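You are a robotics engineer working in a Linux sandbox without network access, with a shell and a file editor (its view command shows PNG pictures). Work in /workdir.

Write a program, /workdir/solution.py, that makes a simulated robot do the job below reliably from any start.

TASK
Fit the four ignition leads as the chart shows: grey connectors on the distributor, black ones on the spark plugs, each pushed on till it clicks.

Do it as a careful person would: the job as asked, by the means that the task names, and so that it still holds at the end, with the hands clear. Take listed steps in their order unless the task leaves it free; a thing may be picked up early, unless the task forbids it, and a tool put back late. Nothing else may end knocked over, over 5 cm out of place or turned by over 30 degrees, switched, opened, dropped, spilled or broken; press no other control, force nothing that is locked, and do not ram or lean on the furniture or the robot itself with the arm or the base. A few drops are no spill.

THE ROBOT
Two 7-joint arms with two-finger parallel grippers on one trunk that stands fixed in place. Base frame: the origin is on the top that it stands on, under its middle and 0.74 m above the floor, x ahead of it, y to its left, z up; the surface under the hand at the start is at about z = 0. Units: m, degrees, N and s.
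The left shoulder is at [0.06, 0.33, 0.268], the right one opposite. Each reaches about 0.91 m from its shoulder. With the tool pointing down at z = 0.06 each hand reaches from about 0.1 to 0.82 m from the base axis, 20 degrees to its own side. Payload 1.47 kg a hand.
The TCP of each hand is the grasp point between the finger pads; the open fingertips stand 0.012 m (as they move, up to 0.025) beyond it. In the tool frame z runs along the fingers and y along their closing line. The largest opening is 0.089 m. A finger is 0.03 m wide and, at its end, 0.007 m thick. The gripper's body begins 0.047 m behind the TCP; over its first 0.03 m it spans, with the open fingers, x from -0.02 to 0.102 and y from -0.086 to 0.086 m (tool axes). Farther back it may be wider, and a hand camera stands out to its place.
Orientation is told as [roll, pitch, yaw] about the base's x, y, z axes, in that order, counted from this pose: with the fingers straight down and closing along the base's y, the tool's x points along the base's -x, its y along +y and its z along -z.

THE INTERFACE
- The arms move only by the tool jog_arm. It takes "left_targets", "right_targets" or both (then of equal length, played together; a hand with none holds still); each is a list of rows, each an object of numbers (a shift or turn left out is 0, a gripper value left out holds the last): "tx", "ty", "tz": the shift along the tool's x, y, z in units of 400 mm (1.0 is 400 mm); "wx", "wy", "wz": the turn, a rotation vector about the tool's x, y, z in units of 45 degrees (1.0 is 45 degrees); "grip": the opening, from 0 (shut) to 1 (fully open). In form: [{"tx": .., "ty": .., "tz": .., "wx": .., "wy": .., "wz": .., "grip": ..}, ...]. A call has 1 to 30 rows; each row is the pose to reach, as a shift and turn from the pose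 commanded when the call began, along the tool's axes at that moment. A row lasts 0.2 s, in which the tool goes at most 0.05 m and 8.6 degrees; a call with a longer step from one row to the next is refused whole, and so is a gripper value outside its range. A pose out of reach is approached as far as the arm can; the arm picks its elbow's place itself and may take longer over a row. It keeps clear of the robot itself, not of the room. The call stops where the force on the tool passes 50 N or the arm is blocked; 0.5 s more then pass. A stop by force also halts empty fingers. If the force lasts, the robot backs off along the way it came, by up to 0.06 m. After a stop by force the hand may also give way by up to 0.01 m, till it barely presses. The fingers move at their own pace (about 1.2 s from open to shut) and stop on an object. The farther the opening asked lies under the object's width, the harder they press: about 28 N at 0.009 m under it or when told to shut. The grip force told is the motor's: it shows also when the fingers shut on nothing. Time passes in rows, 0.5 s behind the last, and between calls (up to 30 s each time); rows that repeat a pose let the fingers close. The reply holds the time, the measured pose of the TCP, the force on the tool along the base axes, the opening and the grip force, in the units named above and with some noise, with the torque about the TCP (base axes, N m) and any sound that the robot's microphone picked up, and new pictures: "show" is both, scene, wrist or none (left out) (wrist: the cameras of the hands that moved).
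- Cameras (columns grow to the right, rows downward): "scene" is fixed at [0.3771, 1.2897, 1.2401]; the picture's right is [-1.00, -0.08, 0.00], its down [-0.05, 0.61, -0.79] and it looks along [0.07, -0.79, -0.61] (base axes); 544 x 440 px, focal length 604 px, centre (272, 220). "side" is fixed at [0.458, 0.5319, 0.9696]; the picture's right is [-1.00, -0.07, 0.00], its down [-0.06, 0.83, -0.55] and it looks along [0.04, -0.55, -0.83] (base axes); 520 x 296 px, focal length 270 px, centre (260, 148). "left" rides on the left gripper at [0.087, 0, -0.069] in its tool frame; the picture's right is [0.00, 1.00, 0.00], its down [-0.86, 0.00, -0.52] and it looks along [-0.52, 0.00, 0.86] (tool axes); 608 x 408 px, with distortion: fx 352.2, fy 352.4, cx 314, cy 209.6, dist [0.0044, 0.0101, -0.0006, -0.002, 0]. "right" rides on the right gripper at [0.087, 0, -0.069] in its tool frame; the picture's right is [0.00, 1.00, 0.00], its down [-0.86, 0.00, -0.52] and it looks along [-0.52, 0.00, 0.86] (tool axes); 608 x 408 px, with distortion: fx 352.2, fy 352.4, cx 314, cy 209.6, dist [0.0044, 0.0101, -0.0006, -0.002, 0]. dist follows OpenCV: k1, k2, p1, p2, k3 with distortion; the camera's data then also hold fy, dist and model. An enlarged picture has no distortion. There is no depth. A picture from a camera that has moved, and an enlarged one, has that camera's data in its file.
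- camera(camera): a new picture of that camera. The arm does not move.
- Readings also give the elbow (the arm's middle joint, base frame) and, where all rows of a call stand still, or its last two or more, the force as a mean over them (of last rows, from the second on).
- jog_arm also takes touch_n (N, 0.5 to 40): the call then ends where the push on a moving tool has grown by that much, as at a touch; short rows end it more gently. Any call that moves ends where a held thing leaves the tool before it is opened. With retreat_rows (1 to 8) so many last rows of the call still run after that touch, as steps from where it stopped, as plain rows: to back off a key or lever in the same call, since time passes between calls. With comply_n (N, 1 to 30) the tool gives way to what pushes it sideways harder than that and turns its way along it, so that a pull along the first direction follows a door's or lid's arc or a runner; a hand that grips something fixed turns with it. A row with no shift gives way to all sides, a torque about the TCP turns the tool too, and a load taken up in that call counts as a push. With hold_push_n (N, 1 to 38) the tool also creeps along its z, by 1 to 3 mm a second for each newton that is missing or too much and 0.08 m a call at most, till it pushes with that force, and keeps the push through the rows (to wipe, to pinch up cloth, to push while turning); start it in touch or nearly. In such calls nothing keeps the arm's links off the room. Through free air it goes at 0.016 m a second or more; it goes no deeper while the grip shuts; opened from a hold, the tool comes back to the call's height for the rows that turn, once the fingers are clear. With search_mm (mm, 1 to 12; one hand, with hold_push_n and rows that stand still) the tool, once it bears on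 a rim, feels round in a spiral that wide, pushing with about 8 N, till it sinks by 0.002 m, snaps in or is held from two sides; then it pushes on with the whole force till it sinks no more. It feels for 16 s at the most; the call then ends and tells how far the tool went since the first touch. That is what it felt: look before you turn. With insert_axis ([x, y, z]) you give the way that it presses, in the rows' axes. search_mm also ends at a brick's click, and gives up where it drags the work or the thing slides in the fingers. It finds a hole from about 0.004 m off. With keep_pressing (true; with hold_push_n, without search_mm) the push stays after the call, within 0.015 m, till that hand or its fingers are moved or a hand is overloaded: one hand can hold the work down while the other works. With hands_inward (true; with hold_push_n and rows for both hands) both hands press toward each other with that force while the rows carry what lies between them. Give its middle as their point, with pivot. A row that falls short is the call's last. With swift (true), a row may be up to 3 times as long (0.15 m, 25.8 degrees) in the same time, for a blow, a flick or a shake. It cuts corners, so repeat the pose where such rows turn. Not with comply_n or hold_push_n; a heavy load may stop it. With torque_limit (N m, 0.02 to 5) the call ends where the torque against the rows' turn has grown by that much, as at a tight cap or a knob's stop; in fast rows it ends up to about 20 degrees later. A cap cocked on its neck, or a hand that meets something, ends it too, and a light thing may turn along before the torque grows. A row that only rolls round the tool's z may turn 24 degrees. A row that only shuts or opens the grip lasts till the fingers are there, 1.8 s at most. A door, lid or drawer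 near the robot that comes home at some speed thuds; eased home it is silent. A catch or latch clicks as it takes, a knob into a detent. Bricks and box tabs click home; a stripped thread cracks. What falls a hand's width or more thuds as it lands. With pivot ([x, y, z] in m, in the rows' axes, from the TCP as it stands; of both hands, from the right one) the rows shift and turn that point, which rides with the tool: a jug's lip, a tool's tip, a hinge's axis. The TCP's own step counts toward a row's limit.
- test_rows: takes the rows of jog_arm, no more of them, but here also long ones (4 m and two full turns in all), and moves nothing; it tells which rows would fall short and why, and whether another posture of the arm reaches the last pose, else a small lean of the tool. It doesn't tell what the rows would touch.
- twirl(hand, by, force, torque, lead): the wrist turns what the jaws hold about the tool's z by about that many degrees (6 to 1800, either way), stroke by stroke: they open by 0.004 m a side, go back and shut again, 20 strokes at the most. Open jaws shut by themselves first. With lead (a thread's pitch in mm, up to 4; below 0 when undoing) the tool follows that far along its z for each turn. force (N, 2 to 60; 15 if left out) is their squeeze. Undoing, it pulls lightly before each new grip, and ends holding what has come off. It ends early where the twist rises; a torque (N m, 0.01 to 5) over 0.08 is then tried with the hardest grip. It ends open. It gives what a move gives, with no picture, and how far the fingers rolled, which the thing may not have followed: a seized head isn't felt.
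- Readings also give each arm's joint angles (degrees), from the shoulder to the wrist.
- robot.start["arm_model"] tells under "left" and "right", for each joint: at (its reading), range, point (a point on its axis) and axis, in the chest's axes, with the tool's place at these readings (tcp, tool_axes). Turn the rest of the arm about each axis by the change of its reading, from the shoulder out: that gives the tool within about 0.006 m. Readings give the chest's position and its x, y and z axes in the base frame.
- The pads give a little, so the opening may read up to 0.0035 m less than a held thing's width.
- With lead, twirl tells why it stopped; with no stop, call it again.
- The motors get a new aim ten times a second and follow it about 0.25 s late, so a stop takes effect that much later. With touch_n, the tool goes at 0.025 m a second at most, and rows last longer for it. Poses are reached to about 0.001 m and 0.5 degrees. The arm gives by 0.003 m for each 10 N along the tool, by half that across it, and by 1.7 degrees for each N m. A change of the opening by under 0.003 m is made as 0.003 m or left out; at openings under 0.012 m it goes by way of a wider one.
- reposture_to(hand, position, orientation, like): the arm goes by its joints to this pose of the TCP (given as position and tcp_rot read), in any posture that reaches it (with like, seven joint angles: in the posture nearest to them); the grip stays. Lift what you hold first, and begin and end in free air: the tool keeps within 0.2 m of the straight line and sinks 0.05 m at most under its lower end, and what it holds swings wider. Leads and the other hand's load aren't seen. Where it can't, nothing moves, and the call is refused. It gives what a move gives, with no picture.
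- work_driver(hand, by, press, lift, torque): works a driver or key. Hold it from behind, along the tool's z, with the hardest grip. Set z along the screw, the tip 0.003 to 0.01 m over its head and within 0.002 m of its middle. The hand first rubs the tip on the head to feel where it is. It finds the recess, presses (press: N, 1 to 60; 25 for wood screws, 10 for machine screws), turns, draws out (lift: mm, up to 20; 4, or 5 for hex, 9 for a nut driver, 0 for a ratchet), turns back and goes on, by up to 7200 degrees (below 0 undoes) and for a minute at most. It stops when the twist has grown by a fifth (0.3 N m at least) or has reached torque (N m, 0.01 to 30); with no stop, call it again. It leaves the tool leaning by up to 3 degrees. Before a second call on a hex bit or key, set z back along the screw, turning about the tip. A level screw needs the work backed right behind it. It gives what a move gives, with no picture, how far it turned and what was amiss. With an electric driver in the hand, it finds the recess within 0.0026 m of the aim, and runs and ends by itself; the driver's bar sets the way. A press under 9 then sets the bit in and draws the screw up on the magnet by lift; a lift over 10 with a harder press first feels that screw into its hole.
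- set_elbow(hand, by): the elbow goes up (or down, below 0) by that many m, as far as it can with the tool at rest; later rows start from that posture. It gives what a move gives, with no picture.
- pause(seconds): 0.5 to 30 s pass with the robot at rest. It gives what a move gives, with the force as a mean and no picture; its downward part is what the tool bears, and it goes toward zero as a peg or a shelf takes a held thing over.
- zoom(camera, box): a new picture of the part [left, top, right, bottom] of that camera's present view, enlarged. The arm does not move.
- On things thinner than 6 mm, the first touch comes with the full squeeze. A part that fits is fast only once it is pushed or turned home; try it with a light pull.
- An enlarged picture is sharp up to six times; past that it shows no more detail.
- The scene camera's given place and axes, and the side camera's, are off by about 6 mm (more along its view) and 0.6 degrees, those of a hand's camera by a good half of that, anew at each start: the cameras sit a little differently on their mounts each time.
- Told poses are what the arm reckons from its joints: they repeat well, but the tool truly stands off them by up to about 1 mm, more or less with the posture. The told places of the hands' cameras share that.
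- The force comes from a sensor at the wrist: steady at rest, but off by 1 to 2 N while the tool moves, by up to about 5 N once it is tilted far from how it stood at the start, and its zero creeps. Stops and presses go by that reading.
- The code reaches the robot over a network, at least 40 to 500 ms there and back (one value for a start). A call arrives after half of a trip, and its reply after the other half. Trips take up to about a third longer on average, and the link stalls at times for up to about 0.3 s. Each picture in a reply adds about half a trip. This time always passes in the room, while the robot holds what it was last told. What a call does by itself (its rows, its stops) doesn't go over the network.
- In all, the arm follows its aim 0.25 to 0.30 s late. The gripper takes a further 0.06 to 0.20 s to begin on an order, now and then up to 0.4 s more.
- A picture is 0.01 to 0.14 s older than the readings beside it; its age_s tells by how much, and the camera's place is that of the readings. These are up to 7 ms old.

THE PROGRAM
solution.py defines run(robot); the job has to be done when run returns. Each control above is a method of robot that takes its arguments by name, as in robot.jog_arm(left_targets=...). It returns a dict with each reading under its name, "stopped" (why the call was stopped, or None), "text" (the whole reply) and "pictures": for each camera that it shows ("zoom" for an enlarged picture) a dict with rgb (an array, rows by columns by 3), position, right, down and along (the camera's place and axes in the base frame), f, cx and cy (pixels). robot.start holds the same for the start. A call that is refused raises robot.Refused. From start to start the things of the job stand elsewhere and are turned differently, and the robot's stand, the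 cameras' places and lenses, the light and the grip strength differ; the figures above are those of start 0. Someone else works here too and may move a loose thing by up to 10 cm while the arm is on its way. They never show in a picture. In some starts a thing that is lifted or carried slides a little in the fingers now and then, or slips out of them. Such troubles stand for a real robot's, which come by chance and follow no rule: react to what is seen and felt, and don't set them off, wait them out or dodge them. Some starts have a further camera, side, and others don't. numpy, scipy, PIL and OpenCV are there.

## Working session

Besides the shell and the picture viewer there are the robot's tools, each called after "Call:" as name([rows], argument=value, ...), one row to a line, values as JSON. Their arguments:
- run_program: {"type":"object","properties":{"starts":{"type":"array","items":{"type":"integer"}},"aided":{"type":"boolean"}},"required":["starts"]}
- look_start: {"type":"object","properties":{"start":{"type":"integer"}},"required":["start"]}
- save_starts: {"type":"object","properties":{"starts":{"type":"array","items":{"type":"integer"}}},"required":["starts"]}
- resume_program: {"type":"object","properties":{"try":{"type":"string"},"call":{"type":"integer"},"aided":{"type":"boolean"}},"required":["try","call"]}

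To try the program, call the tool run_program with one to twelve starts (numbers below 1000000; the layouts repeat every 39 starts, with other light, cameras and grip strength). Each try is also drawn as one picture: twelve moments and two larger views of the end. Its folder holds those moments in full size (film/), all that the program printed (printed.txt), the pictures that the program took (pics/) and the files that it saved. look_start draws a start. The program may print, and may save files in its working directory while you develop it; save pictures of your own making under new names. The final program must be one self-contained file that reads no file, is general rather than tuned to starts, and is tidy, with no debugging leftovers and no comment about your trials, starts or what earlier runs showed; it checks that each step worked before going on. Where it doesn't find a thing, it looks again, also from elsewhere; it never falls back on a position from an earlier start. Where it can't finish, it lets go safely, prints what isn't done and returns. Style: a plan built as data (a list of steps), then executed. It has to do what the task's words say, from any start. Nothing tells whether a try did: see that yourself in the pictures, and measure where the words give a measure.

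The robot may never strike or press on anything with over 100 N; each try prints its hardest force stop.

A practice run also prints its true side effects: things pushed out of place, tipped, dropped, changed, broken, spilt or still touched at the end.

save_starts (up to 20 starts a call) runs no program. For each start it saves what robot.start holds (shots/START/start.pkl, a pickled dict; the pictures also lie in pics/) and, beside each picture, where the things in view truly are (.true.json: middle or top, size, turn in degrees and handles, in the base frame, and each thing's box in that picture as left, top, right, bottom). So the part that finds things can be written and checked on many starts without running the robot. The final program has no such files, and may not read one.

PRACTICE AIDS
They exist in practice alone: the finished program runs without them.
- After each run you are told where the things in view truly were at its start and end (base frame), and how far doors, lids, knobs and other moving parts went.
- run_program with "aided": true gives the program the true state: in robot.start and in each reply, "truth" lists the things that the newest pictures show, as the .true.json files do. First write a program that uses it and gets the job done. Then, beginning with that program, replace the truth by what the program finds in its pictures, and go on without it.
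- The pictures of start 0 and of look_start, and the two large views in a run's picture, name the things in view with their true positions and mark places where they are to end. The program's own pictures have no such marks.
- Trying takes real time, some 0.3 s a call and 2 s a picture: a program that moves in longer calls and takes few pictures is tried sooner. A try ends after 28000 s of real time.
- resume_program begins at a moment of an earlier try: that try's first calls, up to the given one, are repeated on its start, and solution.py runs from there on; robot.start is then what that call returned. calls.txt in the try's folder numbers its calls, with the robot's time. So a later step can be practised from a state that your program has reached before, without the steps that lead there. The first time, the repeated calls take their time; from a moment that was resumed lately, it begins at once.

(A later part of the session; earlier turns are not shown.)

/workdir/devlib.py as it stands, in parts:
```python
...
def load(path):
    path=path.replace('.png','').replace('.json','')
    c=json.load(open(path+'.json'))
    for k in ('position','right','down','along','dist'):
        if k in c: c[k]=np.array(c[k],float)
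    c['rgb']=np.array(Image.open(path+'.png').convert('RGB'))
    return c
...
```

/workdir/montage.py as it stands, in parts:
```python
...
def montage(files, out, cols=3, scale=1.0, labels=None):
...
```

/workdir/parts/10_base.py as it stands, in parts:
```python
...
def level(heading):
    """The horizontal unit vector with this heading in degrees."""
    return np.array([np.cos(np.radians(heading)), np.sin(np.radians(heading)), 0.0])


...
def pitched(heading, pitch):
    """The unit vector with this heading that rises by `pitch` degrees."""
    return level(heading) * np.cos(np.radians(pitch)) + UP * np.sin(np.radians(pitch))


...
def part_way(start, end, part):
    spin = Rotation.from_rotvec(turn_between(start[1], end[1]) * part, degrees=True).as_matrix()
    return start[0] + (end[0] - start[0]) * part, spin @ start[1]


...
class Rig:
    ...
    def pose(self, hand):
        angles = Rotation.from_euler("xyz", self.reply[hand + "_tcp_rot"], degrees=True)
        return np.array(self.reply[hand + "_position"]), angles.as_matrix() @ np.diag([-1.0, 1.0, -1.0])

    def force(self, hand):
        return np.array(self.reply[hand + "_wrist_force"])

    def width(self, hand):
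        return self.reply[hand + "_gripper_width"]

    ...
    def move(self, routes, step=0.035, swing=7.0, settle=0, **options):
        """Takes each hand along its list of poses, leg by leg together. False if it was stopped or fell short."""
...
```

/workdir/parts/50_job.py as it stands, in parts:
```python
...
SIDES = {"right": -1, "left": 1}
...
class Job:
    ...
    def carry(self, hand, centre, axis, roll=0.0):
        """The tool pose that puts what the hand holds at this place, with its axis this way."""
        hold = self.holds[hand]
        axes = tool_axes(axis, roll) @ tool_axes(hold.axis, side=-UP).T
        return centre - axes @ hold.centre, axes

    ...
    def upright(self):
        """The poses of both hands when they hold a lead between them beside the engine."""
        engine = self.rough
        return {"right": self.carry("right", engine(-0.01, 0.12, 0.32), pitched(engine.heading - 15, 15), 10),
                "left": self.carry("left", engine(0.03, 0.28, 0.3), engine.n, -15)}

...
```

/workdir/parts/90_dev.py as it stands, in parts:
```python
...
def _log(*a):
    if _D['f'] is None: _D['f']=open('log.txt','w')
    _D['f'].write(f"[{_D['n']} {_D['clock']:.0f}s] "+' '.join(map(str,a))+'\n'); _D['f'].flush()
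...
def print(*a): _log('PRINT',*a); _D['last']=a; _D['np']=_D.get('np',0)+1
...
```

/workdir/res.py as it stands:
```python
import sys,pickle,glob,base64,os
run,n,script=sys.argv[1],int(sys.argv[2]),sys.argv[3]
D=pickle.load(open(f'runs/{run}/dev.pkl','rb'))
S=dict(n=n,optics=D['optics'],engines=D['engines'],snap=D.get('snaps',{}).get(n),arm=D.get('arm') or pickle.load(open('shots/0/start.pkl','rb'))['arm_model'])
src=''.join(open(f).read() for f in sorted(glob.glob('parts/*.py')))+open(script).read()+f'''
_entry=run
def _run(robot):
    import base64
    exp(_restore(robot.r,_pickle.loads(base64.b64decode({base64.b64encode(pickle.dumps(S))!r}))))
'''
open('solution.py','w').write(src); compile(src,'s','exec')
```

Call:
run_program(starts=[312,322,338,343,344,348])

```text
start 312: the program ran to its end; ended at 1293 s after 744 calls; force stops 0; side effects: none; picture: runs/038_start312/film.png
truly, at the start (base frame, m): red ignition lead middle [0.746, -0.395, 0.005]; short grey connector middle [0.686, -0.481, 0.01], turned 130.0 degrees; long black connector middle [0.643, -0.444, 0.009], turned 130.0 degrees; red ignition lead middle [0.685, -0.133, 0.005]; short grey connector middle [0.613, -0.209, 0.01], turned 121.0 degrees; long black connector middle [0.576, -0.166, 0.009], turned 121.0 degrees; red ignition lead middle [0.2, 0.055, 0.005]; short grey connector middle [0.195, -0.049, 0.01], turned 159.0 degrees; long black connector middle [0.128, -0.038, 0.009], turned 156.0 degrees; red ignition lead middle [0.198, 0.1, 0.008]; short grey connector middle [0.109, 0.054, 0.011], turned 104.0 degrees; long black connector middle [0.09, 0.071, 0.009], turned 117.0 degrees
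truly, at the end (base frame, m): red ignition lead middle [0.6, -0.046, 0.122]; short grey connector middle [0.53, -0.076, 0.076], turned 132.0 degrees; long black connector middle [0.508, -0.114, 0.15], turned 136.0 degrees; red ignition lead middle [0.535, 0.033, 0.119]; short grey connector middle [0.49, -0.036, 0.076], turned 135.0 degrees; long black connector middle [0.451, -0.058, 0.15], turned 136.0 degrees; red ignition lead middle [0.611, -0.058, 0.134]; short grey connector middle [0.511, -0.056, 0.104], turned 131.0 degrees; long black connector middle [0.564, -0.171, 0.151], turned 135.0 degrees; red ignition lead middle [0.516, 0.047, 0.099]; short grey connector middle [0.51, -0.055, 0.048], turned 133.0 degrees; long black connector middle [0.395, -0.002, 0.15], turned 135.0 degrees; wiring chart middle [0.543, -0.597, 0.133], turned 141.0 degrees
grey connector on tower 4: the grey connector slipped out of the right hand
grey connector on tower 3: the black connector slipped out of the left hand
grey connector on tower 2: the grey connector slipped out of the right hand
All four leads are fitted.

start 322: the program ran to its end; ended at 1189 s after 603 calls; force stops 0; side effects: none; picture: runs/038_start322/film.png
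truly, at the start (base frame, m): red ignition lead middle [0.728, -0.266, 0.005]; short grey connector middle [0.744, -0.369, 0.01], turned 173.0 degrees; long black connector middle [0.686, -0.373, 0.009], turned 173.0 degrees; red ignition lead middle [0.665, -0.166, 0.007]; short grey connector middle [0.609, -0.245, 0.012], turned -24.0 degrees; long black connector middle [0.583, -0.235, 0.011], turned -59.0 degrees; red ignition lead middle [0.299, 0.15, 0.006]; short grey connector middle [0.232, 0.069, 0.01], turned 125.0 degrees; long black connector middle [0.19, 0.113, 0.01], turned 123.0 degrees; red ignition lead middle [0.207, 0.111, 0.005]; short grey connector middle [0.116, 0.06, 0.01], turned 104.0 degrees; long black connector middle [0.093, 0.112, 0.009], turned 104.0 degrees
truly, at the end (base frame, m): red ignition lead middle [0.569, -0.011, 0.117]; short grey connector middle [0.495, -0.04, 0.075], turned 134.0 degrees; long black connector middle [0.472, -0.079, 0.15], turned 135.0 degrees; red ignition lead middle [0.576, -0.021, 0.132]; short grey connector middle [0.476, -0.02, 0.104], turned 132.0 degrees; long black connector middle [0.529, -0.135, 0.151], turned 135.0 degrees; red ignition lead middle [0.499, 0.068, 0.117]; short grey connector middle [0.455, -0.001, 0.076], turned 133.0 degrees; long black connector middle [0.416, -0.023, 0.15], turned 135.0 degrees; red ignition lead middle [0.479, 0.084, 0.098]; short grey connector middle [0.475, -0.02, 0.048], turned 135.0 degrees; long black connector middle [0.359, 0.034, 0.15], turned 136.0 degrees; wiring chart middle [0.41, -0.561, 0.133], turned 144.0 degrees
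grey connector on tower 1: the black connector slipped out of the left hand
All four leads are fitted.

start 338: the program ran to its end; ended at 1132 s after 587 calls; force stops 0; side effects: none; picture: runs/038_start338/film.png
truly, at the start (base frame, m): red ignition lead middle [0.674, -0.414, 0.009]; short grey connector middle [0.611, -0.493, 0.01], turned 132.0 degrees; long black connector middle [0.566, -0.458, 0.009], turned 131.0 degrees; red ignition lead middle [0.694, -0.305, 0.005]; short grey connector middle [0.675, -0.407, 0.01], turned 154.0 degrees; long black connector middle [0.62, -0.391, 0.009], turned 154.0 degrees; red ignition lead middle [0.222, 0.035, 0.022]; short grey connector middle [0.171, -0.048, 0.015], turned -7.0 degrees; long black connector middle [0.146, -0.043, 0.01], turned -52.0 degrees; red ignition lead middle [0.272, 0.113, 0.025]; short grey connector middle [0.181, 0.079, 0.016], turned 17.0 degrees; long black connector middle [0.163, 0.095, 0.009], turned -164.0 degrees
truly, at the end (base frame, m): red ignition lead middle [0.641, -0.082, 0.117]; short grey connector middle [0.566, -0.11, 0.076], turned 135.0 degrees; long black connector middle [0.543, -0.15, 0.15], turned 135.0 degrees; red ignition lead middle [0.651, -0.092, 0.129]; short grey connector middle [0.546, -0.091, 0.104], turned 134.0 degrees; long black connector middle [0.6, -0.207, 0.151], turned 135.0 degrees; red ignition lead middle [0.551, 0.011, 0.097]; short grey connector middle [0.545, -0.091, 0.047], turned 134.0 degrees; long black connector middle [0.43, -0.037, 0.15], turned 135.0 degrees; red ignition lead middle [0.573, -0.006, 0.119]; short grey connector middle [0.526, -0.071, 0.076], turned 133.0 degrees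; long black connector middle [0.486, -0.093, 0.15], turned 135.0 degrees; wiring chart middle [0.453, -0.597, 0.133], turned 131.0 degrees
All four leads are fitted.

start 343: the program ran to its end; ended at 1452 s after 827 calls; force stops 0; side effects: none; picture: runs/038_start343/film.png
truly, at the start (base frame, m): red ignition lead middle [0.827, -0.29, 0.005]; short grey connector middle [0.828, -0.398, 0.01], turned 165.0 degrees; long black connector middle [0.751, -0.379, 0.009], turned 155.0 degrees; red ignition lead middle [0.829, -0.183, 0.006]; short grey connector middle [0.772, -0.273, 0.011], turned 132.0 degrees; long black connector middle [0.72, -0.225, 0.009], turned 126.0 degrees; red ignition lead middle [0.409, 0.156, 0.005]; short grey connector middle [0.343, 0.075, 0.01], turned 125.0 degrees; long black connector middle [0.303, 0.115, 0.009], turned 125.0 degrees; red ignition lead middle [0.208, 0.173, 0.005]; short grey connector middle [0.165, 0.078, 0.01], turned 140.0 degrees; long black connector middle [0.116, 0.107, 0.009], turned 140.0 degrees
truly, at the end (base frame, m): red ignition lead middle [0.635, -0.079, 0.121]; short grey connector middle [0.565, -0.111, 0.075], turned 133.0 degrees; long black connector middle [0.543, -0.15, 0.15], turned 136.0 degrees; red ignition lead middle [0.646, -0.091, 0.134]; short grey connector middle [0.546, -0.091, 0.103], turned 133.0 degrees; long black connector middle [0.6, -0.207, 0.15], turned 135.0 degrees; red ignition lead middle [0.55, 0.013, 0.097]; short grey connector middle [0.545, -0.091, 0.047], turned 135.0 degrees; long black connector middle [0.43, -0.037, 0.15], turned 135.0 degrees; red ignition lead middle [0.571, -0.002, 0.12]; short grey connector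 middle [0.526, -0.071, 0.076], turned 135.0 degrees; long black connector middle [0.486, -0.093, 0.15], turned 136.0 degrees; wiring chart middle [0.493, -0.625, 0.133], turned 145.0 degrees
grey connector on tower 4: the grey connector slipped out of the right hand
grey connector on tower 1: the black connector slipped out of the left hand
All four leads are fitted.

start 344: the program ran to its end; ended at 1287 s after 722 calls; force stops 0; side effects: none; picture: runs/038_start344/film.png
truly, at the start (base frame, m): red ignition lead middle [0.461, -0.553, 0.005]; short grey connector middle [0.365, -0.595, 0.01], turned 98.0 degrees; long black connector middle [0.347, -0.541, 0.009], turned 98.0 degrees; red ignition lead middle [0.346, -0.451, 0.005]; short grey connector middle [0.246, -0.484, 0.01], turned 93.0 degrees; long black connector middle [0.234, -0.428, 0.009], turned 93.0 degrees; red ignition lead middle [0.296, 0.038, 0.005]; short grey connector middle [0.19, 0.043, 0.01], turned 73.0 degrees; long black connector middle [0.201, 0.098, 0.009], turned 73.0 degrees; red ignition lead middle [0.216, 0.178, 0.005]; short grey connector middle [0.111, 0.178, 0.01], turned 74.0 degrees; long black connector middle [0.117, 0.235, 0.009], turned 75.0 degrees; wiring chart middle [-0.038, -0.629, 0.133], turned 93.0 degrees
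truly, at the end (base frame, m): red ignition lead middle [0.452, -0.155, 0.118]; long black connector middle [0.328, -0.16, 0.15], turned 90.0 degrees; red ignition lead middle [0.444, -0.259, 0.119]; short grey connector middle [0.371, -0.228, 0.075], turned 89.0 degrees; long black connector middle [0.328, -0.24, 0.15], turned 90.0 degrees; red ignition lead middle [0.442, -0.271, 0.132]; short grey connector middle [0.371, -0.2, 0.104], turned 87.0 degrees; long black connector middle [0.329, -0.32, 0.15], turned 90.0 degrees; red ignition lead middle [0.448, -0.13, 0.097]; short grey connector middle [0.371, -0.2, 0.047], turned 90.0 degrees; long black connector middle [0.328, -0.08, 0.15], turned 89.0 degrees
grey connector on tower 4: the grey connector slipped out of the right hand
All four leads are fitted.

start 348: the program ran to its end; ended at 1046 s after 595 calls; force stops 0; side effects: none; picture: runs/038_start348/film.png
truly, at the start (base frame, m): red ignition lead middle [0.708, -0.371, 0.006]; short grey connector middle [0.714, -0.477, 0.01], turned 167.0 degrees; long black connector middle [0.642, -0.467, 0.01], turned 160.0 degrees; red ignition lead middle [0.654, -0.436, 0.014]; short grey connector middle [0.571, -0.485, 0.012], turned -46.0 degrees; long black connector middle [0.548, -0.465, 0.011], turned -84.0 degrees; red ignition lead middle [0.219, 0.075, 0.005]; long black connector middle [0.131, 0.008, 0.009], turned 139.0 degrees; red ignition lead middle [0.17, 0.232, 0.005]; short grey connector middle [0.117, 0.144, 0.01], turned 132.0 degrees; long black connector middle [0.074, 0.17, 0.009], turned 136.0 degrees; wiring chart middle [0.445, -0.614, 0.133], turned 140.0 degrees
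truly, at the end (base frame, m): red ignition lead middle [0.569, -0.082, 0.116]; short grey connector middle [0.495, -0.111, 0.075], turned 134.0 degrees; long black connector middle [0.472, -0.15, 0.15], turned 135.0 degrees; red ignition lead middle [0.575, -0.092, 0.13]; short grey connector middle [0.475, -0.091, 0.103], turned 133.0 degrees; long black connector middle [0.529, -0.207, 0.15], turned 135.0 degrees; red ignition lead middle [0.499, 0.0, 0.117]; short grey connector middle [0.455, -0.071, 0.075], turned 134.0 degrees; long black connector middle [0.417, -0.092, 0.15], turned 135.0 degrees; red ignition lead middle [0.479, 0.013, 0.095]; short grey connector middle [0.474, -0.091, 0.047], turned 135.0 degrees; long black connector middle [0.359, -0.037, 0.15], turned 135.0 degrees; wiring chart middle [0.445, -0.614, 0.133], turned 140.0 degrees
All four leads are fitted.
```

View /workdir/runs/038_start344/film.png

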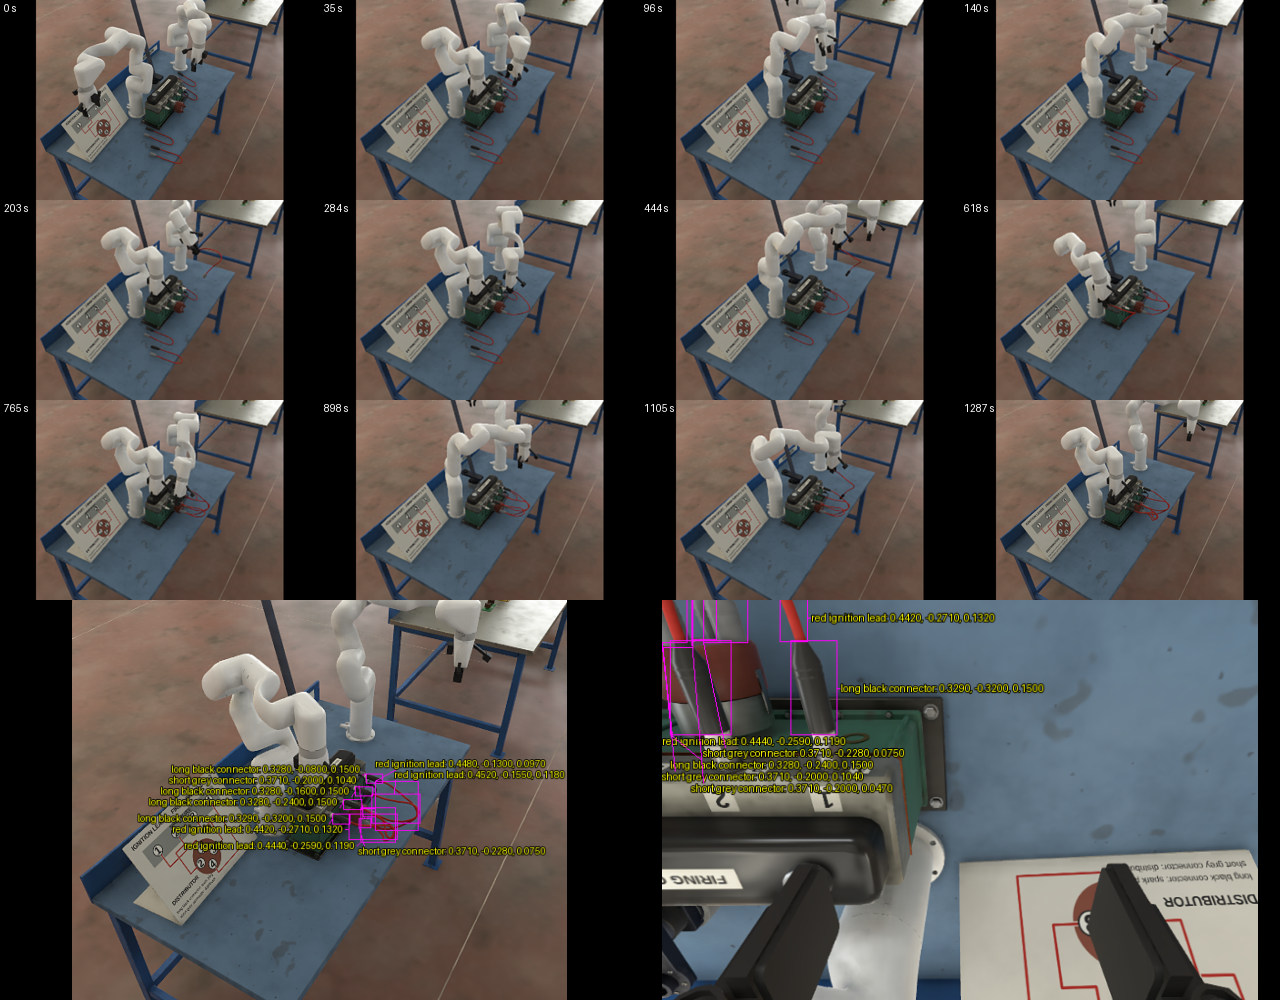

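View /workdir/runs/038_start343/film.png

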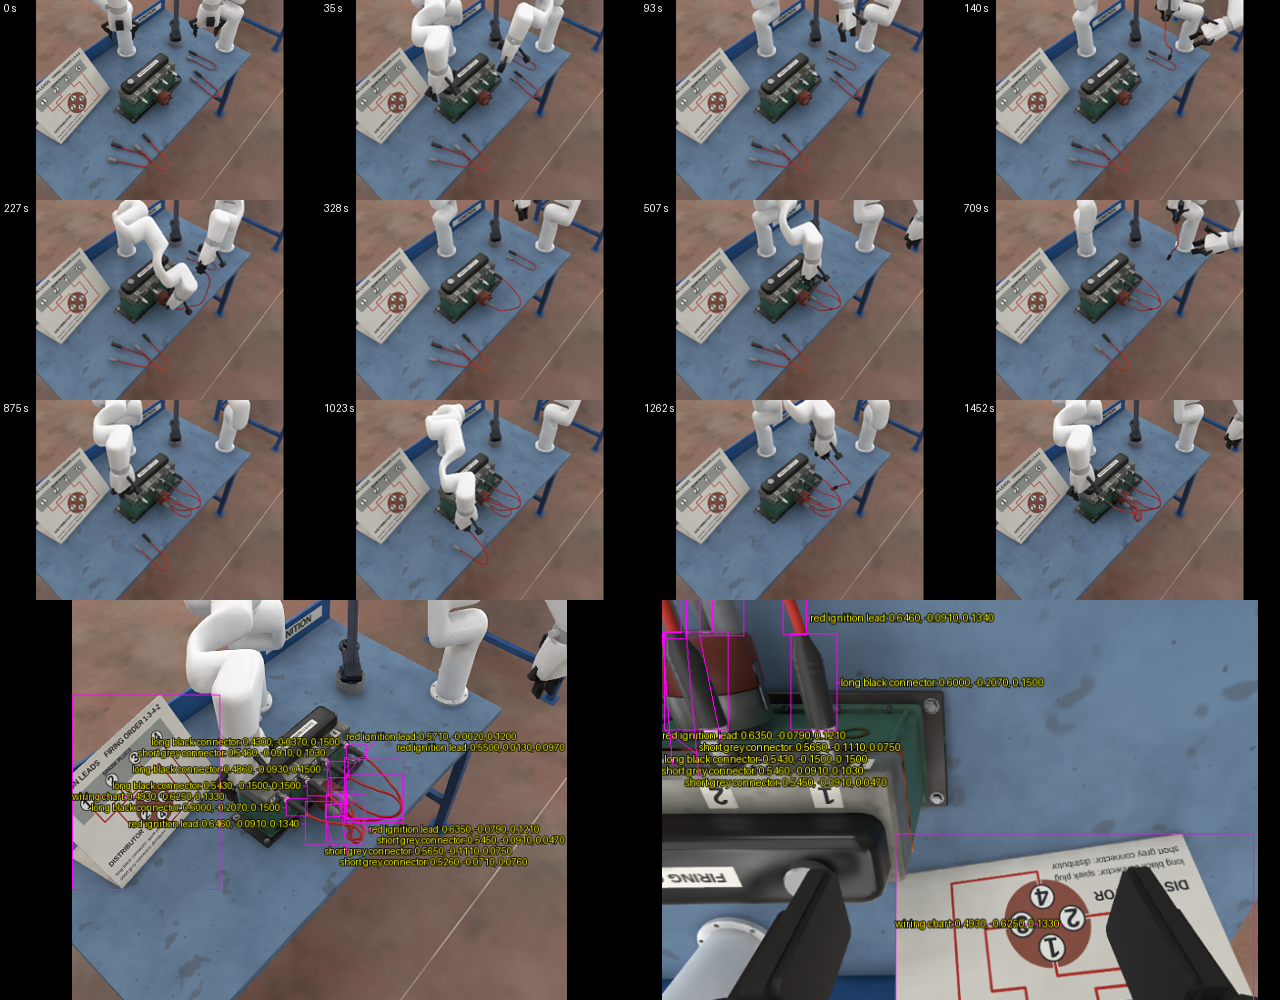

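```bash
cd /workdir; ls runs/038_start344 runs/038_start344/film; ls runs/038_start344/pics | tail -8; ls runs/038_start344/pics | wc -l; cat runs/038_start344/printed.txt; grep -c . runs/038_start344/calls.txt; grep -n pause runs/038_*/calls.txt; grep -n "slipped" runs/03[1-57]_*/log.txt | grep PRINT | cut -c1-170
```

```text
runs/038_start344:
calls.txt
film
film.png
pics
printed.txt
solution.py

runs/038_start344/film:
00_0s.png
01_35s.png
02_96s.png
03_140s.png
04_203s.png
05_284s.png
06_444s.png
07_618s.png
08_765s.png
09_898s.png
10_1105s.png
11_1287s.png
766_right.json
766_right.png
768_right.json
768_right.png
770_right.json
770_right.png
777_right.json
777_right.png
278
grey connector on tower 4: the grey connector slipped out of the right hand
All four leads are fitted.
722
runs/038_start312/calls.txt:116:116 233.5 s pause
runs/038_start312/calls.txt:428:428 803.6 s pause
runs/038_start322/calls.txt:452:452 927.6 s pause
runs/038_start343/calls.txt:84:84 171.5 s pause
runs/038_start344/calls.txt:95:95 183.4 s pause
runs/032_start168/log.txt:131:[394 767s] PRINT grey connector on tower 2: the grey connector slipped out of the right hand
runs/034_start171/log.txt:94:[426 912s] PRINT grey connector on tower 1: the grey connector slipped out of the right hand
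runs/035_start188/log.txt:17:[92 185s] PRINT grey connector on tower 4: the grey connector slipped out of the right hand
runs/037_start238/log.txt:33:[183 349s] PRINT grey connector on tower 3: the black connector slipped out of the left hand
```

```bash
cd /workdir; cmp solution.py runs/038_start344/solution.py && echo same; ls runs/038_start344/pics | sort -n | tail -16 | grep png; cat montage.py | head -20; ls runs/038_start344/pics/*.png | sort -t/ -k4 -n | tail -5 | head -4 > /tmp/l; python montage.py v/end344.png 2 1 $(cat /tmp/l)
```

```text
same
686_right.png
708_left.png
712_left.png
745_right.png
766_right.png
768_right.png
770_right.png
777_right.png
import sys
from PIL import Image, ImageDraw
def montage(files, out, cols=3, scale=1.0, labels=None):
    ims=[Image.open(f).convert('RGB') if isinstance(f,str) else Image.fromarray(f) for f in files]
    w=int(max(i.width for i in ims)*scale); h=int(max(i.height for i in ims)*scale)
    rows=(len(ims)+cols-1)//cols
    M=Image.new('RGB',(w*cols,h*rows))
    for k,i in enumerate(ims):
        i=i.resize((int(i.width*scale),int(i.height*scale)),Image.LANCZOS)
        d=ImageDraw.Draw(i); d.text((3,3),str(labels[k]) if labels else (files[k][-34:] if isinstance(files[k],str) else str(k)),fill=(255,255,0))
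        M.paste(i,((k%cols)*w,(k//cols)*h))
    M.save(out)
if __name__=='__main__':
    montage(sys.argv[4:],sys.argv[1],int(sys.argv[2]),float(sys.argv[3]))
```

View /workdir/v/end344.png

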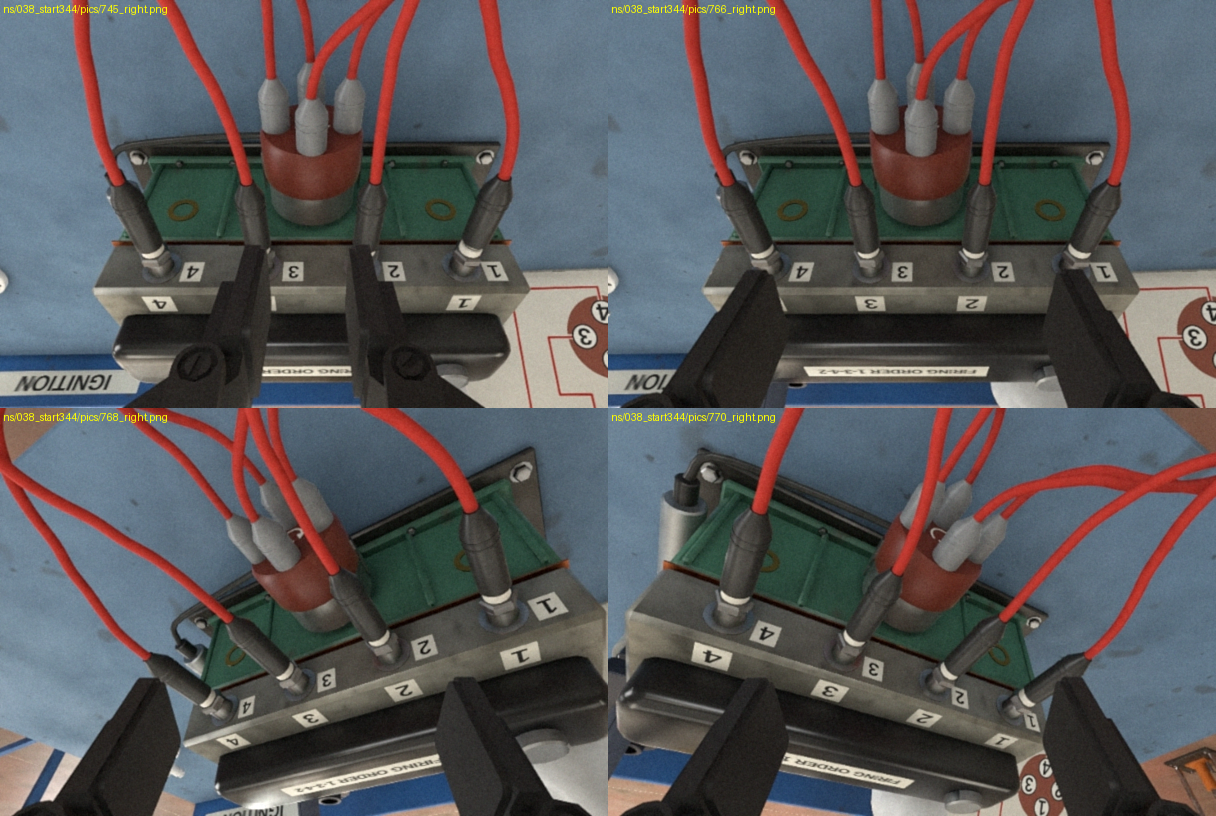

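```bash
cd /workdir && python - <<'EOF'
import glob,json,numpy as np
from PIL import Image
from montage import montage
ims=[];labs=[]
for d in sorted(glob.glob('runs/038_*')):
    fs=sorted(glob.glob(d+'/pics/*_right.png'),key=lambda f:int(f.split('/')[-1].split('_')[0]))
    fs=[f for f in fs if int(f.split('/')[-1].split('_')[0])>8][:3]
    f=fs[0] if 1 else None
    best=None
    for f in fs[:2]:
        a=np.array(Image.open(f).convert('RGB'))
        ims.append(np.array(Image.fromarray(a[20:200,220:410]).resize((304,288),Image.LANCZOS))); labs.append(f[9:])
        break
    a=np.array(Image.open(d+'/film/'+sorted(__import__('os').listdir(d+'/film'))[0]).convert('RGB'))
montage(ims,'v/caps.png',3,1.3,labs)
EOF
```

```text
(no output)
```

View /workdir/v/caps.png

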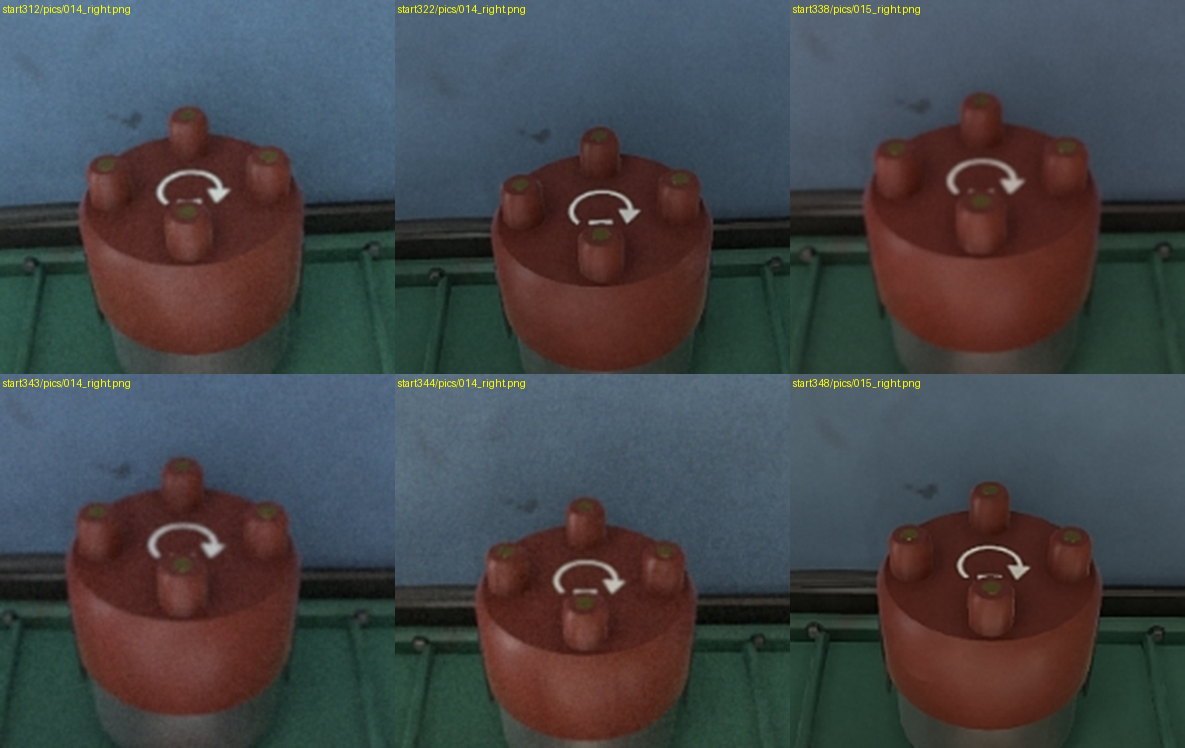

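Call:
run_program(starts=[350,316,330,327,332,314])

```text
start 350: the program ran to its end; ended at 1060 s after 566 calls; force stops 0; side effects: none; picture: runs/039_start350/film.png
truly, at the start (base frame, m): red ignition lead middle [0.734, -0.189, 0.005]; short grey connector middle [0.731, -0.293, 0.01], turned 162.0 degrees; long black connector middle [0.674, -0.286, 0.009], turned 163.0 degrees; red ignition lead middle [0.62, -0.238, 0.005]; short grey connector middle [0.575, -0.332, 0.01], turned 138.0 degrees; long black connector middle [0.526, -0.302, 0.009], turned 139.0 degrees; red ignition lead middle [0.194, 0.163, 0.005]; short grey connector middle [0.182, 0.059, 0.01], turned 158.0 degrees; long black connector middle [0.126, 0.071, 0.009], turned 158.0 degrees; red ignition lead middle [0.202, 0.292, 0.005]; short grey connector middle [0.188, 0.189, 0.011], turned 157.0 degrees; long black connector middle [0.133, 0.201, 0.009], turned 157.0 degrees; wiring chart middle [0.481, -0.525, 0.133], turned 145.0 degrees
truly, at the end (base frame, m): red ignition lead middle [0.575, -0.02, 0.132]; short grey connector middle [0.475, -0.021, 0.103], turned 133.0 degrees; long black connector middle [0.529, -0.136, 0.151], turned 135.0 degrees; red ignition lead middle [0.568, -0.01, 0.118]; short grey connector middle [0.495, -0.04, 0.075], turned 134.0 degrees; long black connector middle [0.472, -0.079, 0.15], turned 135.0 degrees; red ignition lead middle [0.478, 0.085, 0.096]; short grey connector middle [0.475, -0.02, 0.047], turned 136.0 degrees; long black connector middle [0.359, 0.034, 0.15], turned 135.0 degrees; red ignition lead middle [0.5, 0.069, 0.119]; short grey connector middle [0.456, 0.0, 0.076], turned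 135.0 degrees; long black connector middle [0.416, -0.023, 0.15], turned 135.0 degrees; wiring chart middle [0.481, -0.525, 0.133], turned 145.0 degrees
All four leads are fitted.

start 316: the program ran to its end; ended at 1322 s after 616 calls; force stops 0; side effects: none; picture: runs/039_start316/film.png
truly, at the start (base frame, m): red ignition lead middle [0.37, -0.682, 0.005]; short grey connector middle [0.273, -0.72, 0.01], turned 96.0 degrees; long black connector middle [0.257, -0.666, 0.009], turned 96.0 degrees; red ignition lead middle [0.337, -0.592, 0.005]; short grey connector middle [0.235, -0.613, 0.01], turned 86.0 degrees; long black connector middle [0.228, -0.557, 0.009], turned 86.0 degrees; red ignition lead middle [0.448, -0.019, 0.005]; short grey connector middle [0.346, -0.04, 0.01], turned 86.0 degrees; long black connector middle [0.339, 0.016, 0.009], turned 86.0 degrees; red ignition lead middle [0.267, 0.067, 0.005]; short grey connector middle [0.159, 0.079, 0.01], turned 58.0 degrees; long black connector middle [0.18, 0.132, 0.009], turned 58.0 degrees; wiring chart middle [0.052, -0.753, 0.133], turned 98.0 degrees
truly, at the end (base frame, m): red ignition lead middle [0.447, -0.348, 0.123]; short grey connector middle [0.371, -0.328, 0.075], turned 89.0 degrees; long black connector middle [0.328, -0.34, 0.15], turned 90.0 degrees; red ignition lead middle [0.446, -0.369, 0.133]; short grey connector middle [0.371, -0.3, 0.103], turned 89.0 degrees; long black connector middle [0.328, -0.42, 0.151], turned 91.0 degrees; red ignition lead middle [0.448, -0.229, 0.096]; short grey connector middle [0.371, -0.3, 0.047], turned 91.0 degrees; long black connector middle [0.328, -0.18, 0.15], turned 89.0 degrees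; red ignition lead middle [0.448, -0.242, 0.125]; short grey connector middle [0.372, -0.272, 0.076], turned 90.0 degrees; long black connector middle [0.329, -0.26, 0.15], turned 91.0 degrees; wiring chart middle [0.052, -0.753, 0.133], turned 98.0 degrees
grey connector on tower 3: the black connector slipped out of the left hand
grey connector on tower 2: the black connector slipped out of the left hand
All four leads are fitted.

start 330: the program ran to its end; ended at 1044 s after 585 calls; force stops 0; side effects: none; picture: runs/039_start330/film.png
truly, at the start (base frame, m): red ignition lead middle [0.632, -0.482, 0.005]; short grey connector middle [0.549, -0.545, 0.01], turned 111.0 degrees; long black connector middle [0.519, -0.496, 0.009], turned 112.0 degrees; red ignition lead middle [0.706, -0.212, 0.005]; short grey connector middle [0.689, -0.315, 0.01], turned 155.0 degrees; long black connector middle [0.634, -0.301, 0.009], turned 155.0 degrees; red ignition lead middle [0.444, 0.062, 0.005]; short grey connector middle [0.39, -0.027, 0.01], turned 133.0 degrees; long black connector middle [0.344, 0.007, 0.009], turned 133.0 degrees; red ignition lead middle [0.227, 0.003, 0.005]; long black connector middle [0.141, -0.073, 0.009], turned 146.0 degrees
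truly, at the end (base frame, m): red ignition lead middle [0.611, -0.12, 0.132]; short grey connector middle [0.511, -0.126, 0.103], turned 133.0 degrees; long black connector middle [0.565, -0.241, 0.15], turned 135.0 degrees; red ignition lead middle [0.597, -0.103, 0.124]; short grey connector middle [0.53, -0.146, 0.075], turned 134.0 degrees; long black connector middle [0.508, -0.185, 0.15], turned 135.0 degrees; red ignition lead middle [0.514, -0.022, 0.097]; short grey connector middle [0.51, -0.126, 0.048], turned 135.0 degrees; long black connector middle [0.394, -0.072, 0.15], turned 135.0 degrees; red ignition lead middle [0.533, -0.038, 0.116]; short grey connector middle [0.49, -0.107, 0.075], turned 133.0 degrees; long black connector middle [0.451, -0.129, 0.15], turned 135.0 degrees
All four leads are fitted.

start 327: the program ran to its end; ended at 1128 s after 652 calls; force stops 0; side effects: none; picture: runs/039_start327/film.png
truly, at the start (base frame, m): red ignition lead middle [0.824, -0.325, 0.005]; short grey connector middle [0.73, -0.372, 0.01], turned 101.0 degrees; long black connector middle [0.71, -0.319, 0.009], turned 101.0 degrees; red ignition lead middle [0.662, -0.088, 0.005]; short grey connector middle [0.597, -0.17, 0.01], turned 126.0 degrees; long black connector middle [0.556, -0.13, 0.009], turned 126.0 degrees; red ignition lead middle [0.34, 0.198, 0.005]; short grey connector middle [0.274, 0.118, 0.01], turned 125.0 degrees; long black connector middle [0.233, 0.158, 0.009], turned 125.0 degrees; red ignition lead middle [0.128, 0.174, 0.005]; short grey connector middle [0.085, 0.078, 0.01], turned 140.0 degrees; long black connector middle [0.036, 0.107, 0.009], turned 140.0 degrees
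truly, at the end (base frame, m): red ignition lead middle [0.575, -0.021, 0.132]; short grey connector middle [0.475, -0.02, 0.104], turned 132.0 degrees; long black connector middle [0.529, -0.136, 0.15], turned 135.0 degrees; red ignition lead middle [0.568, -0.011, 0.118]; short grey connector middle [0.495, -0.04, 0.075], turned 134.0 degrees; long black connector middle [0.472, -0.079, 0.15], turned 135.0 degrees; red ignition lead middle [0.5, 0.069, 0.118]; short grey connector middle [0.455, 0.0, 0.075], turned 135.0 degrees; long black connector middle [0.416, -0.023, 0.15], turned 135.0 degrees; red ignition lead middle [0.479, 0.084, 0.097]; short grey connector middle [0.475, -0.02, 0.047], turned 135.0 degrees; long black connector middle [0.359, 0.034, 0.15], turned 135.0 degrees; wiring chart middle [0.588, -0.559, 0.133], turned 131.0 degrees
All four leads are fitted.

start 332: the program ran to its end; ended at 1347 s after 688 calls; force stops 0; side effects: none; picture: runs/039_start332/film.png
truly, at the start (base frame, m): red ignition lead middle [0.857, -0.315, 0.005]; short grey connector middle [0.812, -0.409, 0.01], turned 139.0 degrees; long black connector middle [0.763, -0.38, 0.009], turned 139.0 degrees; red ignition lead middle [0.708, -0.193, 0.005]; short grey connector middle [0.716, -0.297, 0.01], turned 169.0 degrees; long black connector middle [0.659, -0.296, 0.009], turned 169.0 degrees; red ignition lead middle [0.42, 0.109, 0.005]; short grey connector middle [0.328, 0.06, 0.01], turned 102.0 degrees; long black connector middle [0.306, 0.112, 0.009], turned 103.0 degrees; red ignition lead middle [0.21, 0.022, 0.005]; short grey connector middle [0.15, -0.063, 0.01], turned 129.0 degrees; long black connector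 middle [0.107, -0.026, 0.009], turned 129.0 degrees; wiring chart middle [0.442, -0.649, 0.133], turned 124.0 degrees
truly, at the end (base frame, m): red ignition lead middle [0.646, -0.091, 0.131]; short grey connector middle [0.546, -0.091, 0.103], turned 133.0 degrees; long black connector middle [0.599, -0.206, 0.15], turned 135.0 degrees; red ignition lead middle [0.639, -0.081, 0.117]; short grey connector middle [0.566, -0.11, 0.075], turned 134.0 degrees; long black connector middle [0.543, -0.15, 0.15], turned 135.0 degrees; red ignition lead middle [0.571, -0.002, 0.118]; short grey connector middle [0.526, -0.071, 0.075], turned 135.0 degrees; long black connector middle [0.486, -0.093, 0.15], turned 135.0 degrees; red ignition lead middle [0.549, 0.014, 0.097]; short grey connector middle [0.545, -0.091, 0.048], turned 136.0 degrees; long black connector middle [0.43, -0.037, 0.15], turned 135.0 degrees
All four leads are fitted.

start 314: the program ran to its end; ended at 880 s after 503 calls; force stops 0; side effects: none; picture: runs/039_start314/film.png
truly, at the start (base frame, m): red ignition lead middle [0.676, -0.304, 0.005]; short grey connector middle [0.646, -0.402, 0.01], turned 151.0 degrees; long black connector middle [0.592, -0.384, 0.009], turned 151.0 degrees; red ignition lead middle [0.617, -0.195, 0.005]; short grey connector middle [0.625, -0.3, 0.01], turned 169.0 degrees; long black connector middle [0.568, -0.298, 0.009], turned 169.0 degrees; red ignition lead middle [0.35, 0.194, 0.005]; short grey connector middle [0.313, 0.097, 0.01], turned 143.0 degrees; long black connector middle [0.262, 0.122, 0.009], turned 143.0 degrees; red ignition lead middle [0.147, 0.196, 0.005]; short grey connector middle [0.073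, 0.123, 0.01], turned 119.0 degrees; long black connector middle [0.037, 0.167, 0.009], turned 119.0 degrees; wiring chart middle [0.498, -0.59, 0.133], turned 139.0 degrees
truly, at the end (base frame, m): red ignition lead middle [0.565, -0.004, 0.121]; short grey connector middle [0.495, -0.04, 0.075], turned 135.0 degrees; long black connector middle [0.472, -0.079, 0.15], turned 135.0 degrees; red ignition lead middle [0.579, -0.018, 0.131]; short grey connector middle [0.476, -0.02, 0.103], turned 133.0 degrees; long black connector middle [0.529, -0.136, 0.151], turned 136.0 degrees; red ignition lead middle [0.479, 0.085, 0.097]; short grey connector middle [0.475, -0.02, 0.048], turned 135.0 degrees; long black connector middle [0.359, 0.034, 0.15], turned 135.0 degrees; red ignition lead middle [0.5, 0.069, 0.119]; long black connector middle [0.416, -0.023, 0.15], turned 135.0 degrees; wiring chart middle [0.498, -0.59, 0.133], turned 139.0 degrees
All four leads are fitted.
```

```bash
cd /workdir && cp solution.py solution_039.py && cp -r parts parts_039; cat runs/039_start314/pics/$(ls runs/039_start314/pics | grep json | sort -n | tail -2 | head -1) | head -c 600; echo; cat > t35.py <<'EOF'
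import glob,json,numpy as np,sys
for d in sorted(glob.glob('runs/038_*')+glob.glob('runs/039_*')):
    seq=''
    for f in sorted(glob.glob(d+'/pics/*.json'),key=lambda f:int(f.split('/')[-1].split('_')[0])):
        n,c=f.split('/')[-1][:-5].split('_')[:2]
        if c not in('left','right') or 'true' in f: continue
        J=json.load(open(f)); J=J.get('camera',J) if isinstance(J.get('camera'),dict) else J
        p,a=np.array(J['position']),np.array(J['along'])
        k='H' if a[2]>-0.62 and p[2]>.15 else 'p' if p[2]<0.2 else '.'
        seq+=f"{k}" if k=='.' else f" {c[0].upper()}{k}{n} "
    print(d[5:],' '.join(x for x in seq.split() if 'p' in x))
EOF
python t35.py; ls runs/039_start314/pics/*.png | sort -t/ -k4 -n | tail -5 | head -4 > /tmp/l; python montage.py v/end314.png 2 1 $(cat /tmp/l)
```

```text
{"position": [0.61, -0.0109, 0.3142], "right": [0.2645, -0.9644, 0.0023], "down": [-0.6807, -0.1849, 0.7088], "along": [-0.6832, -0.189, -0.7054], "f": 352.2, "cx": 314.0, "cy": 209.6, "fy": 352.4, "dist": [0.0044, 0.0101, -0.0006, -0.002, 0], "model": "radial", "age_s": 0.11}
038_start312 Rp080 Rp168 Rp268 Rp339 Rp420 Rp503 Rp651
038_start322 Rp070 Rp107 Rp198 Rp260 Rp349 Rp384 Rp465
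038_start338 Rp147 Rp289 Rp371 Rp406 Rp508 Rp543
038_start343 Rp070 Rp134 Rp217 Rp249 Rp397 Rp463 Rp644 Rp699
038_start344 Rp079 Rp116 Rp155 Rp255 Rp291 Rp371 Rp428 Lp562 Rp686
038_start348 Rp068 Rp104 Rp183 Rp239 Rp351 Rp387 Rp492
039_start314 Rp069 Rp111 Rp191 Rp224 Rp312 Rp348 Rp429 Rp464
039_start316 Rp071 Rp108 Rp193 Rp262 Rp379 Rp445 Rp546 Rp581
039_start327 Rp069 Rp106 Rp189 Rp222 Rp309 Rp345 Rp491 Rp554
039_start330 Rp069 Rp111 Rp194 Rp256 Rp373 Rp409 Rp514 Rp548
039_start332 Rp071 Rp109 Rp195 Rp228 Rp329 Rp365 Rp534 Rp589
039_start350 Rp069 Rp106 Rp188 Rp221 Rp315 Rp351 Rp462
```

View /workdir/v/end314.png

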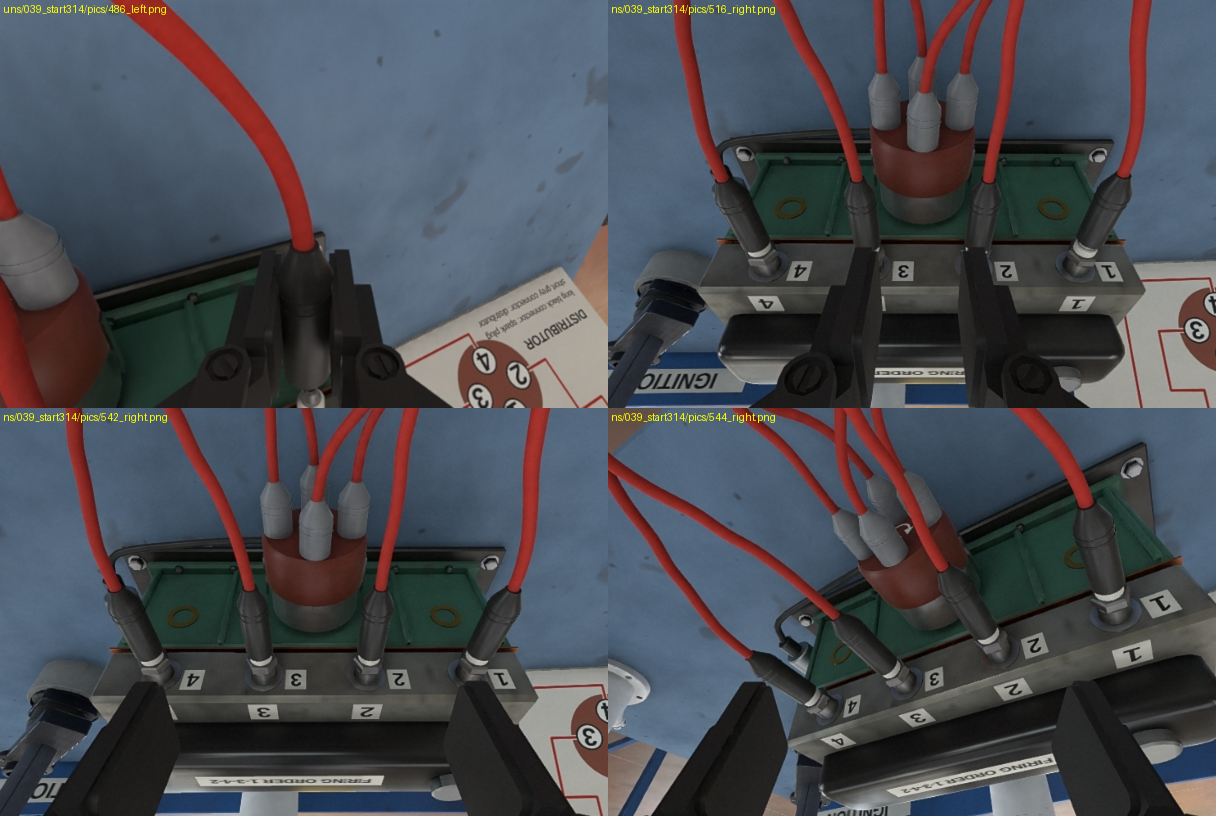

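```bash
cd /workdir && grep -n pause runs/039_*/calls.txt; cat > r1.py <<'EOF'
def exp(j):
    taker='left'
    poses = {hand: part_way(j.rig.aim[hand], end, 0.5) for hand, end in j.upright().items()}
    poses[taker] = j.carry(taker, poses[taker][0] + 0.03 * level(0), pitched(-10, 15), -45 * SIDES[taker])
    start=dict(j.rig.aim)
    for k in range(0,13):
        j.rig.move({h:[part_way(start[h],poses[h],k/12)] for h in poses},step=0.015,swing=4,settle=2)
        _log(k,*[f"{h} w {j.rig.width(h):.4f} F {j.rig.force(h)} T {j.rig.reply[h+'_wrist_torque']} p {j.rig.pose(h)[0]}" for h in poses])
        if k%3==0: j.robot.camera(camera='left'); j.robot.camera(camera='scene')
        if j.rig.width('left')<0.01: break
EOF
python res.py 037_start238 181 r1.py
```

```text
runs/039_start316/calls.txt:188:188 423.3 s pause
runs/039_start316/calls.txt:362:362 806.2 s pause
```

Call:
resume_program(try="037_start238", call=181, aided=true)

```text
start 238: the program ran to its end; ended at 357 s after 15 calls; force stops 0; side effects: ign lead cap is still touched; picture: runs/040_start238/film.png
truly, at the start (base frame, m): red ignition lead middle [0.37, -0.681, 0.005]; short grey connector middle [0.273, -0.72, 0.01], turned 96.0 degrees; long black connector middle [0.258, -0.666, 0.009], turned 96.0 degrees; red ignition lead middle [0.337, -0.591, 0.005]; short grey connector middle [0.235, -0.613, 0.01], turned 86.0 degrees; long black connector middle [0.228, -0.557, 0.009], turned 87.0 degrees; red ignition lead middle [0.448, -0.019, 0.005]; short grey connector middle [0.346, -0.04, 0.01], turned 86.0 degrees; long black connector middle [0.339, 0.016, 0.009], turned 86.0 degrees; red ignition lead middle [0.267, 0.067, 0.005]; short grey connector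 middle [0.159, 0.079, 0.01], turned 58.0 degrees; long black connector middle [0.18, 0.132, 0.009], turned 58.0 degrees; wiring chart middle [0.053, -0.753, 0.133], turned 98.0 degrees
truly, at the end (base frame, m): red ignition lead middle [0.37, -0.681, 0.005]; short grey connector middle [0.273, -0.72, 0.01], turned 96.0 degrees; long black connector middle [0.258, -0.666, 0.009], turned 96.0 degrees; red ignition lead middle [0.337, -0.591, 0.005]; short grey connector middle [0.235, -0.613, 0.01], turned 86.0 degrees; long black connector middle [0.228, -0.557, 0.009], turned 87.0 degrees; red ignition lead middle [0.448, -0.229, 0.098]; short grey connector middle [0.372, -0.3, 0.048], turned 91.0 degrees; long black connector middle [0.328, -0.18, 0.15], turned 90.0 degrees; red ignition lead middle [0.455, -0.076, 0.324]; short grey connector middle [0.334, -0.091, 0.376], turned 80.0 degrees; long black connector middle [0.43, -0.046, 0.182], turned 33.0 degrees
None -1
```

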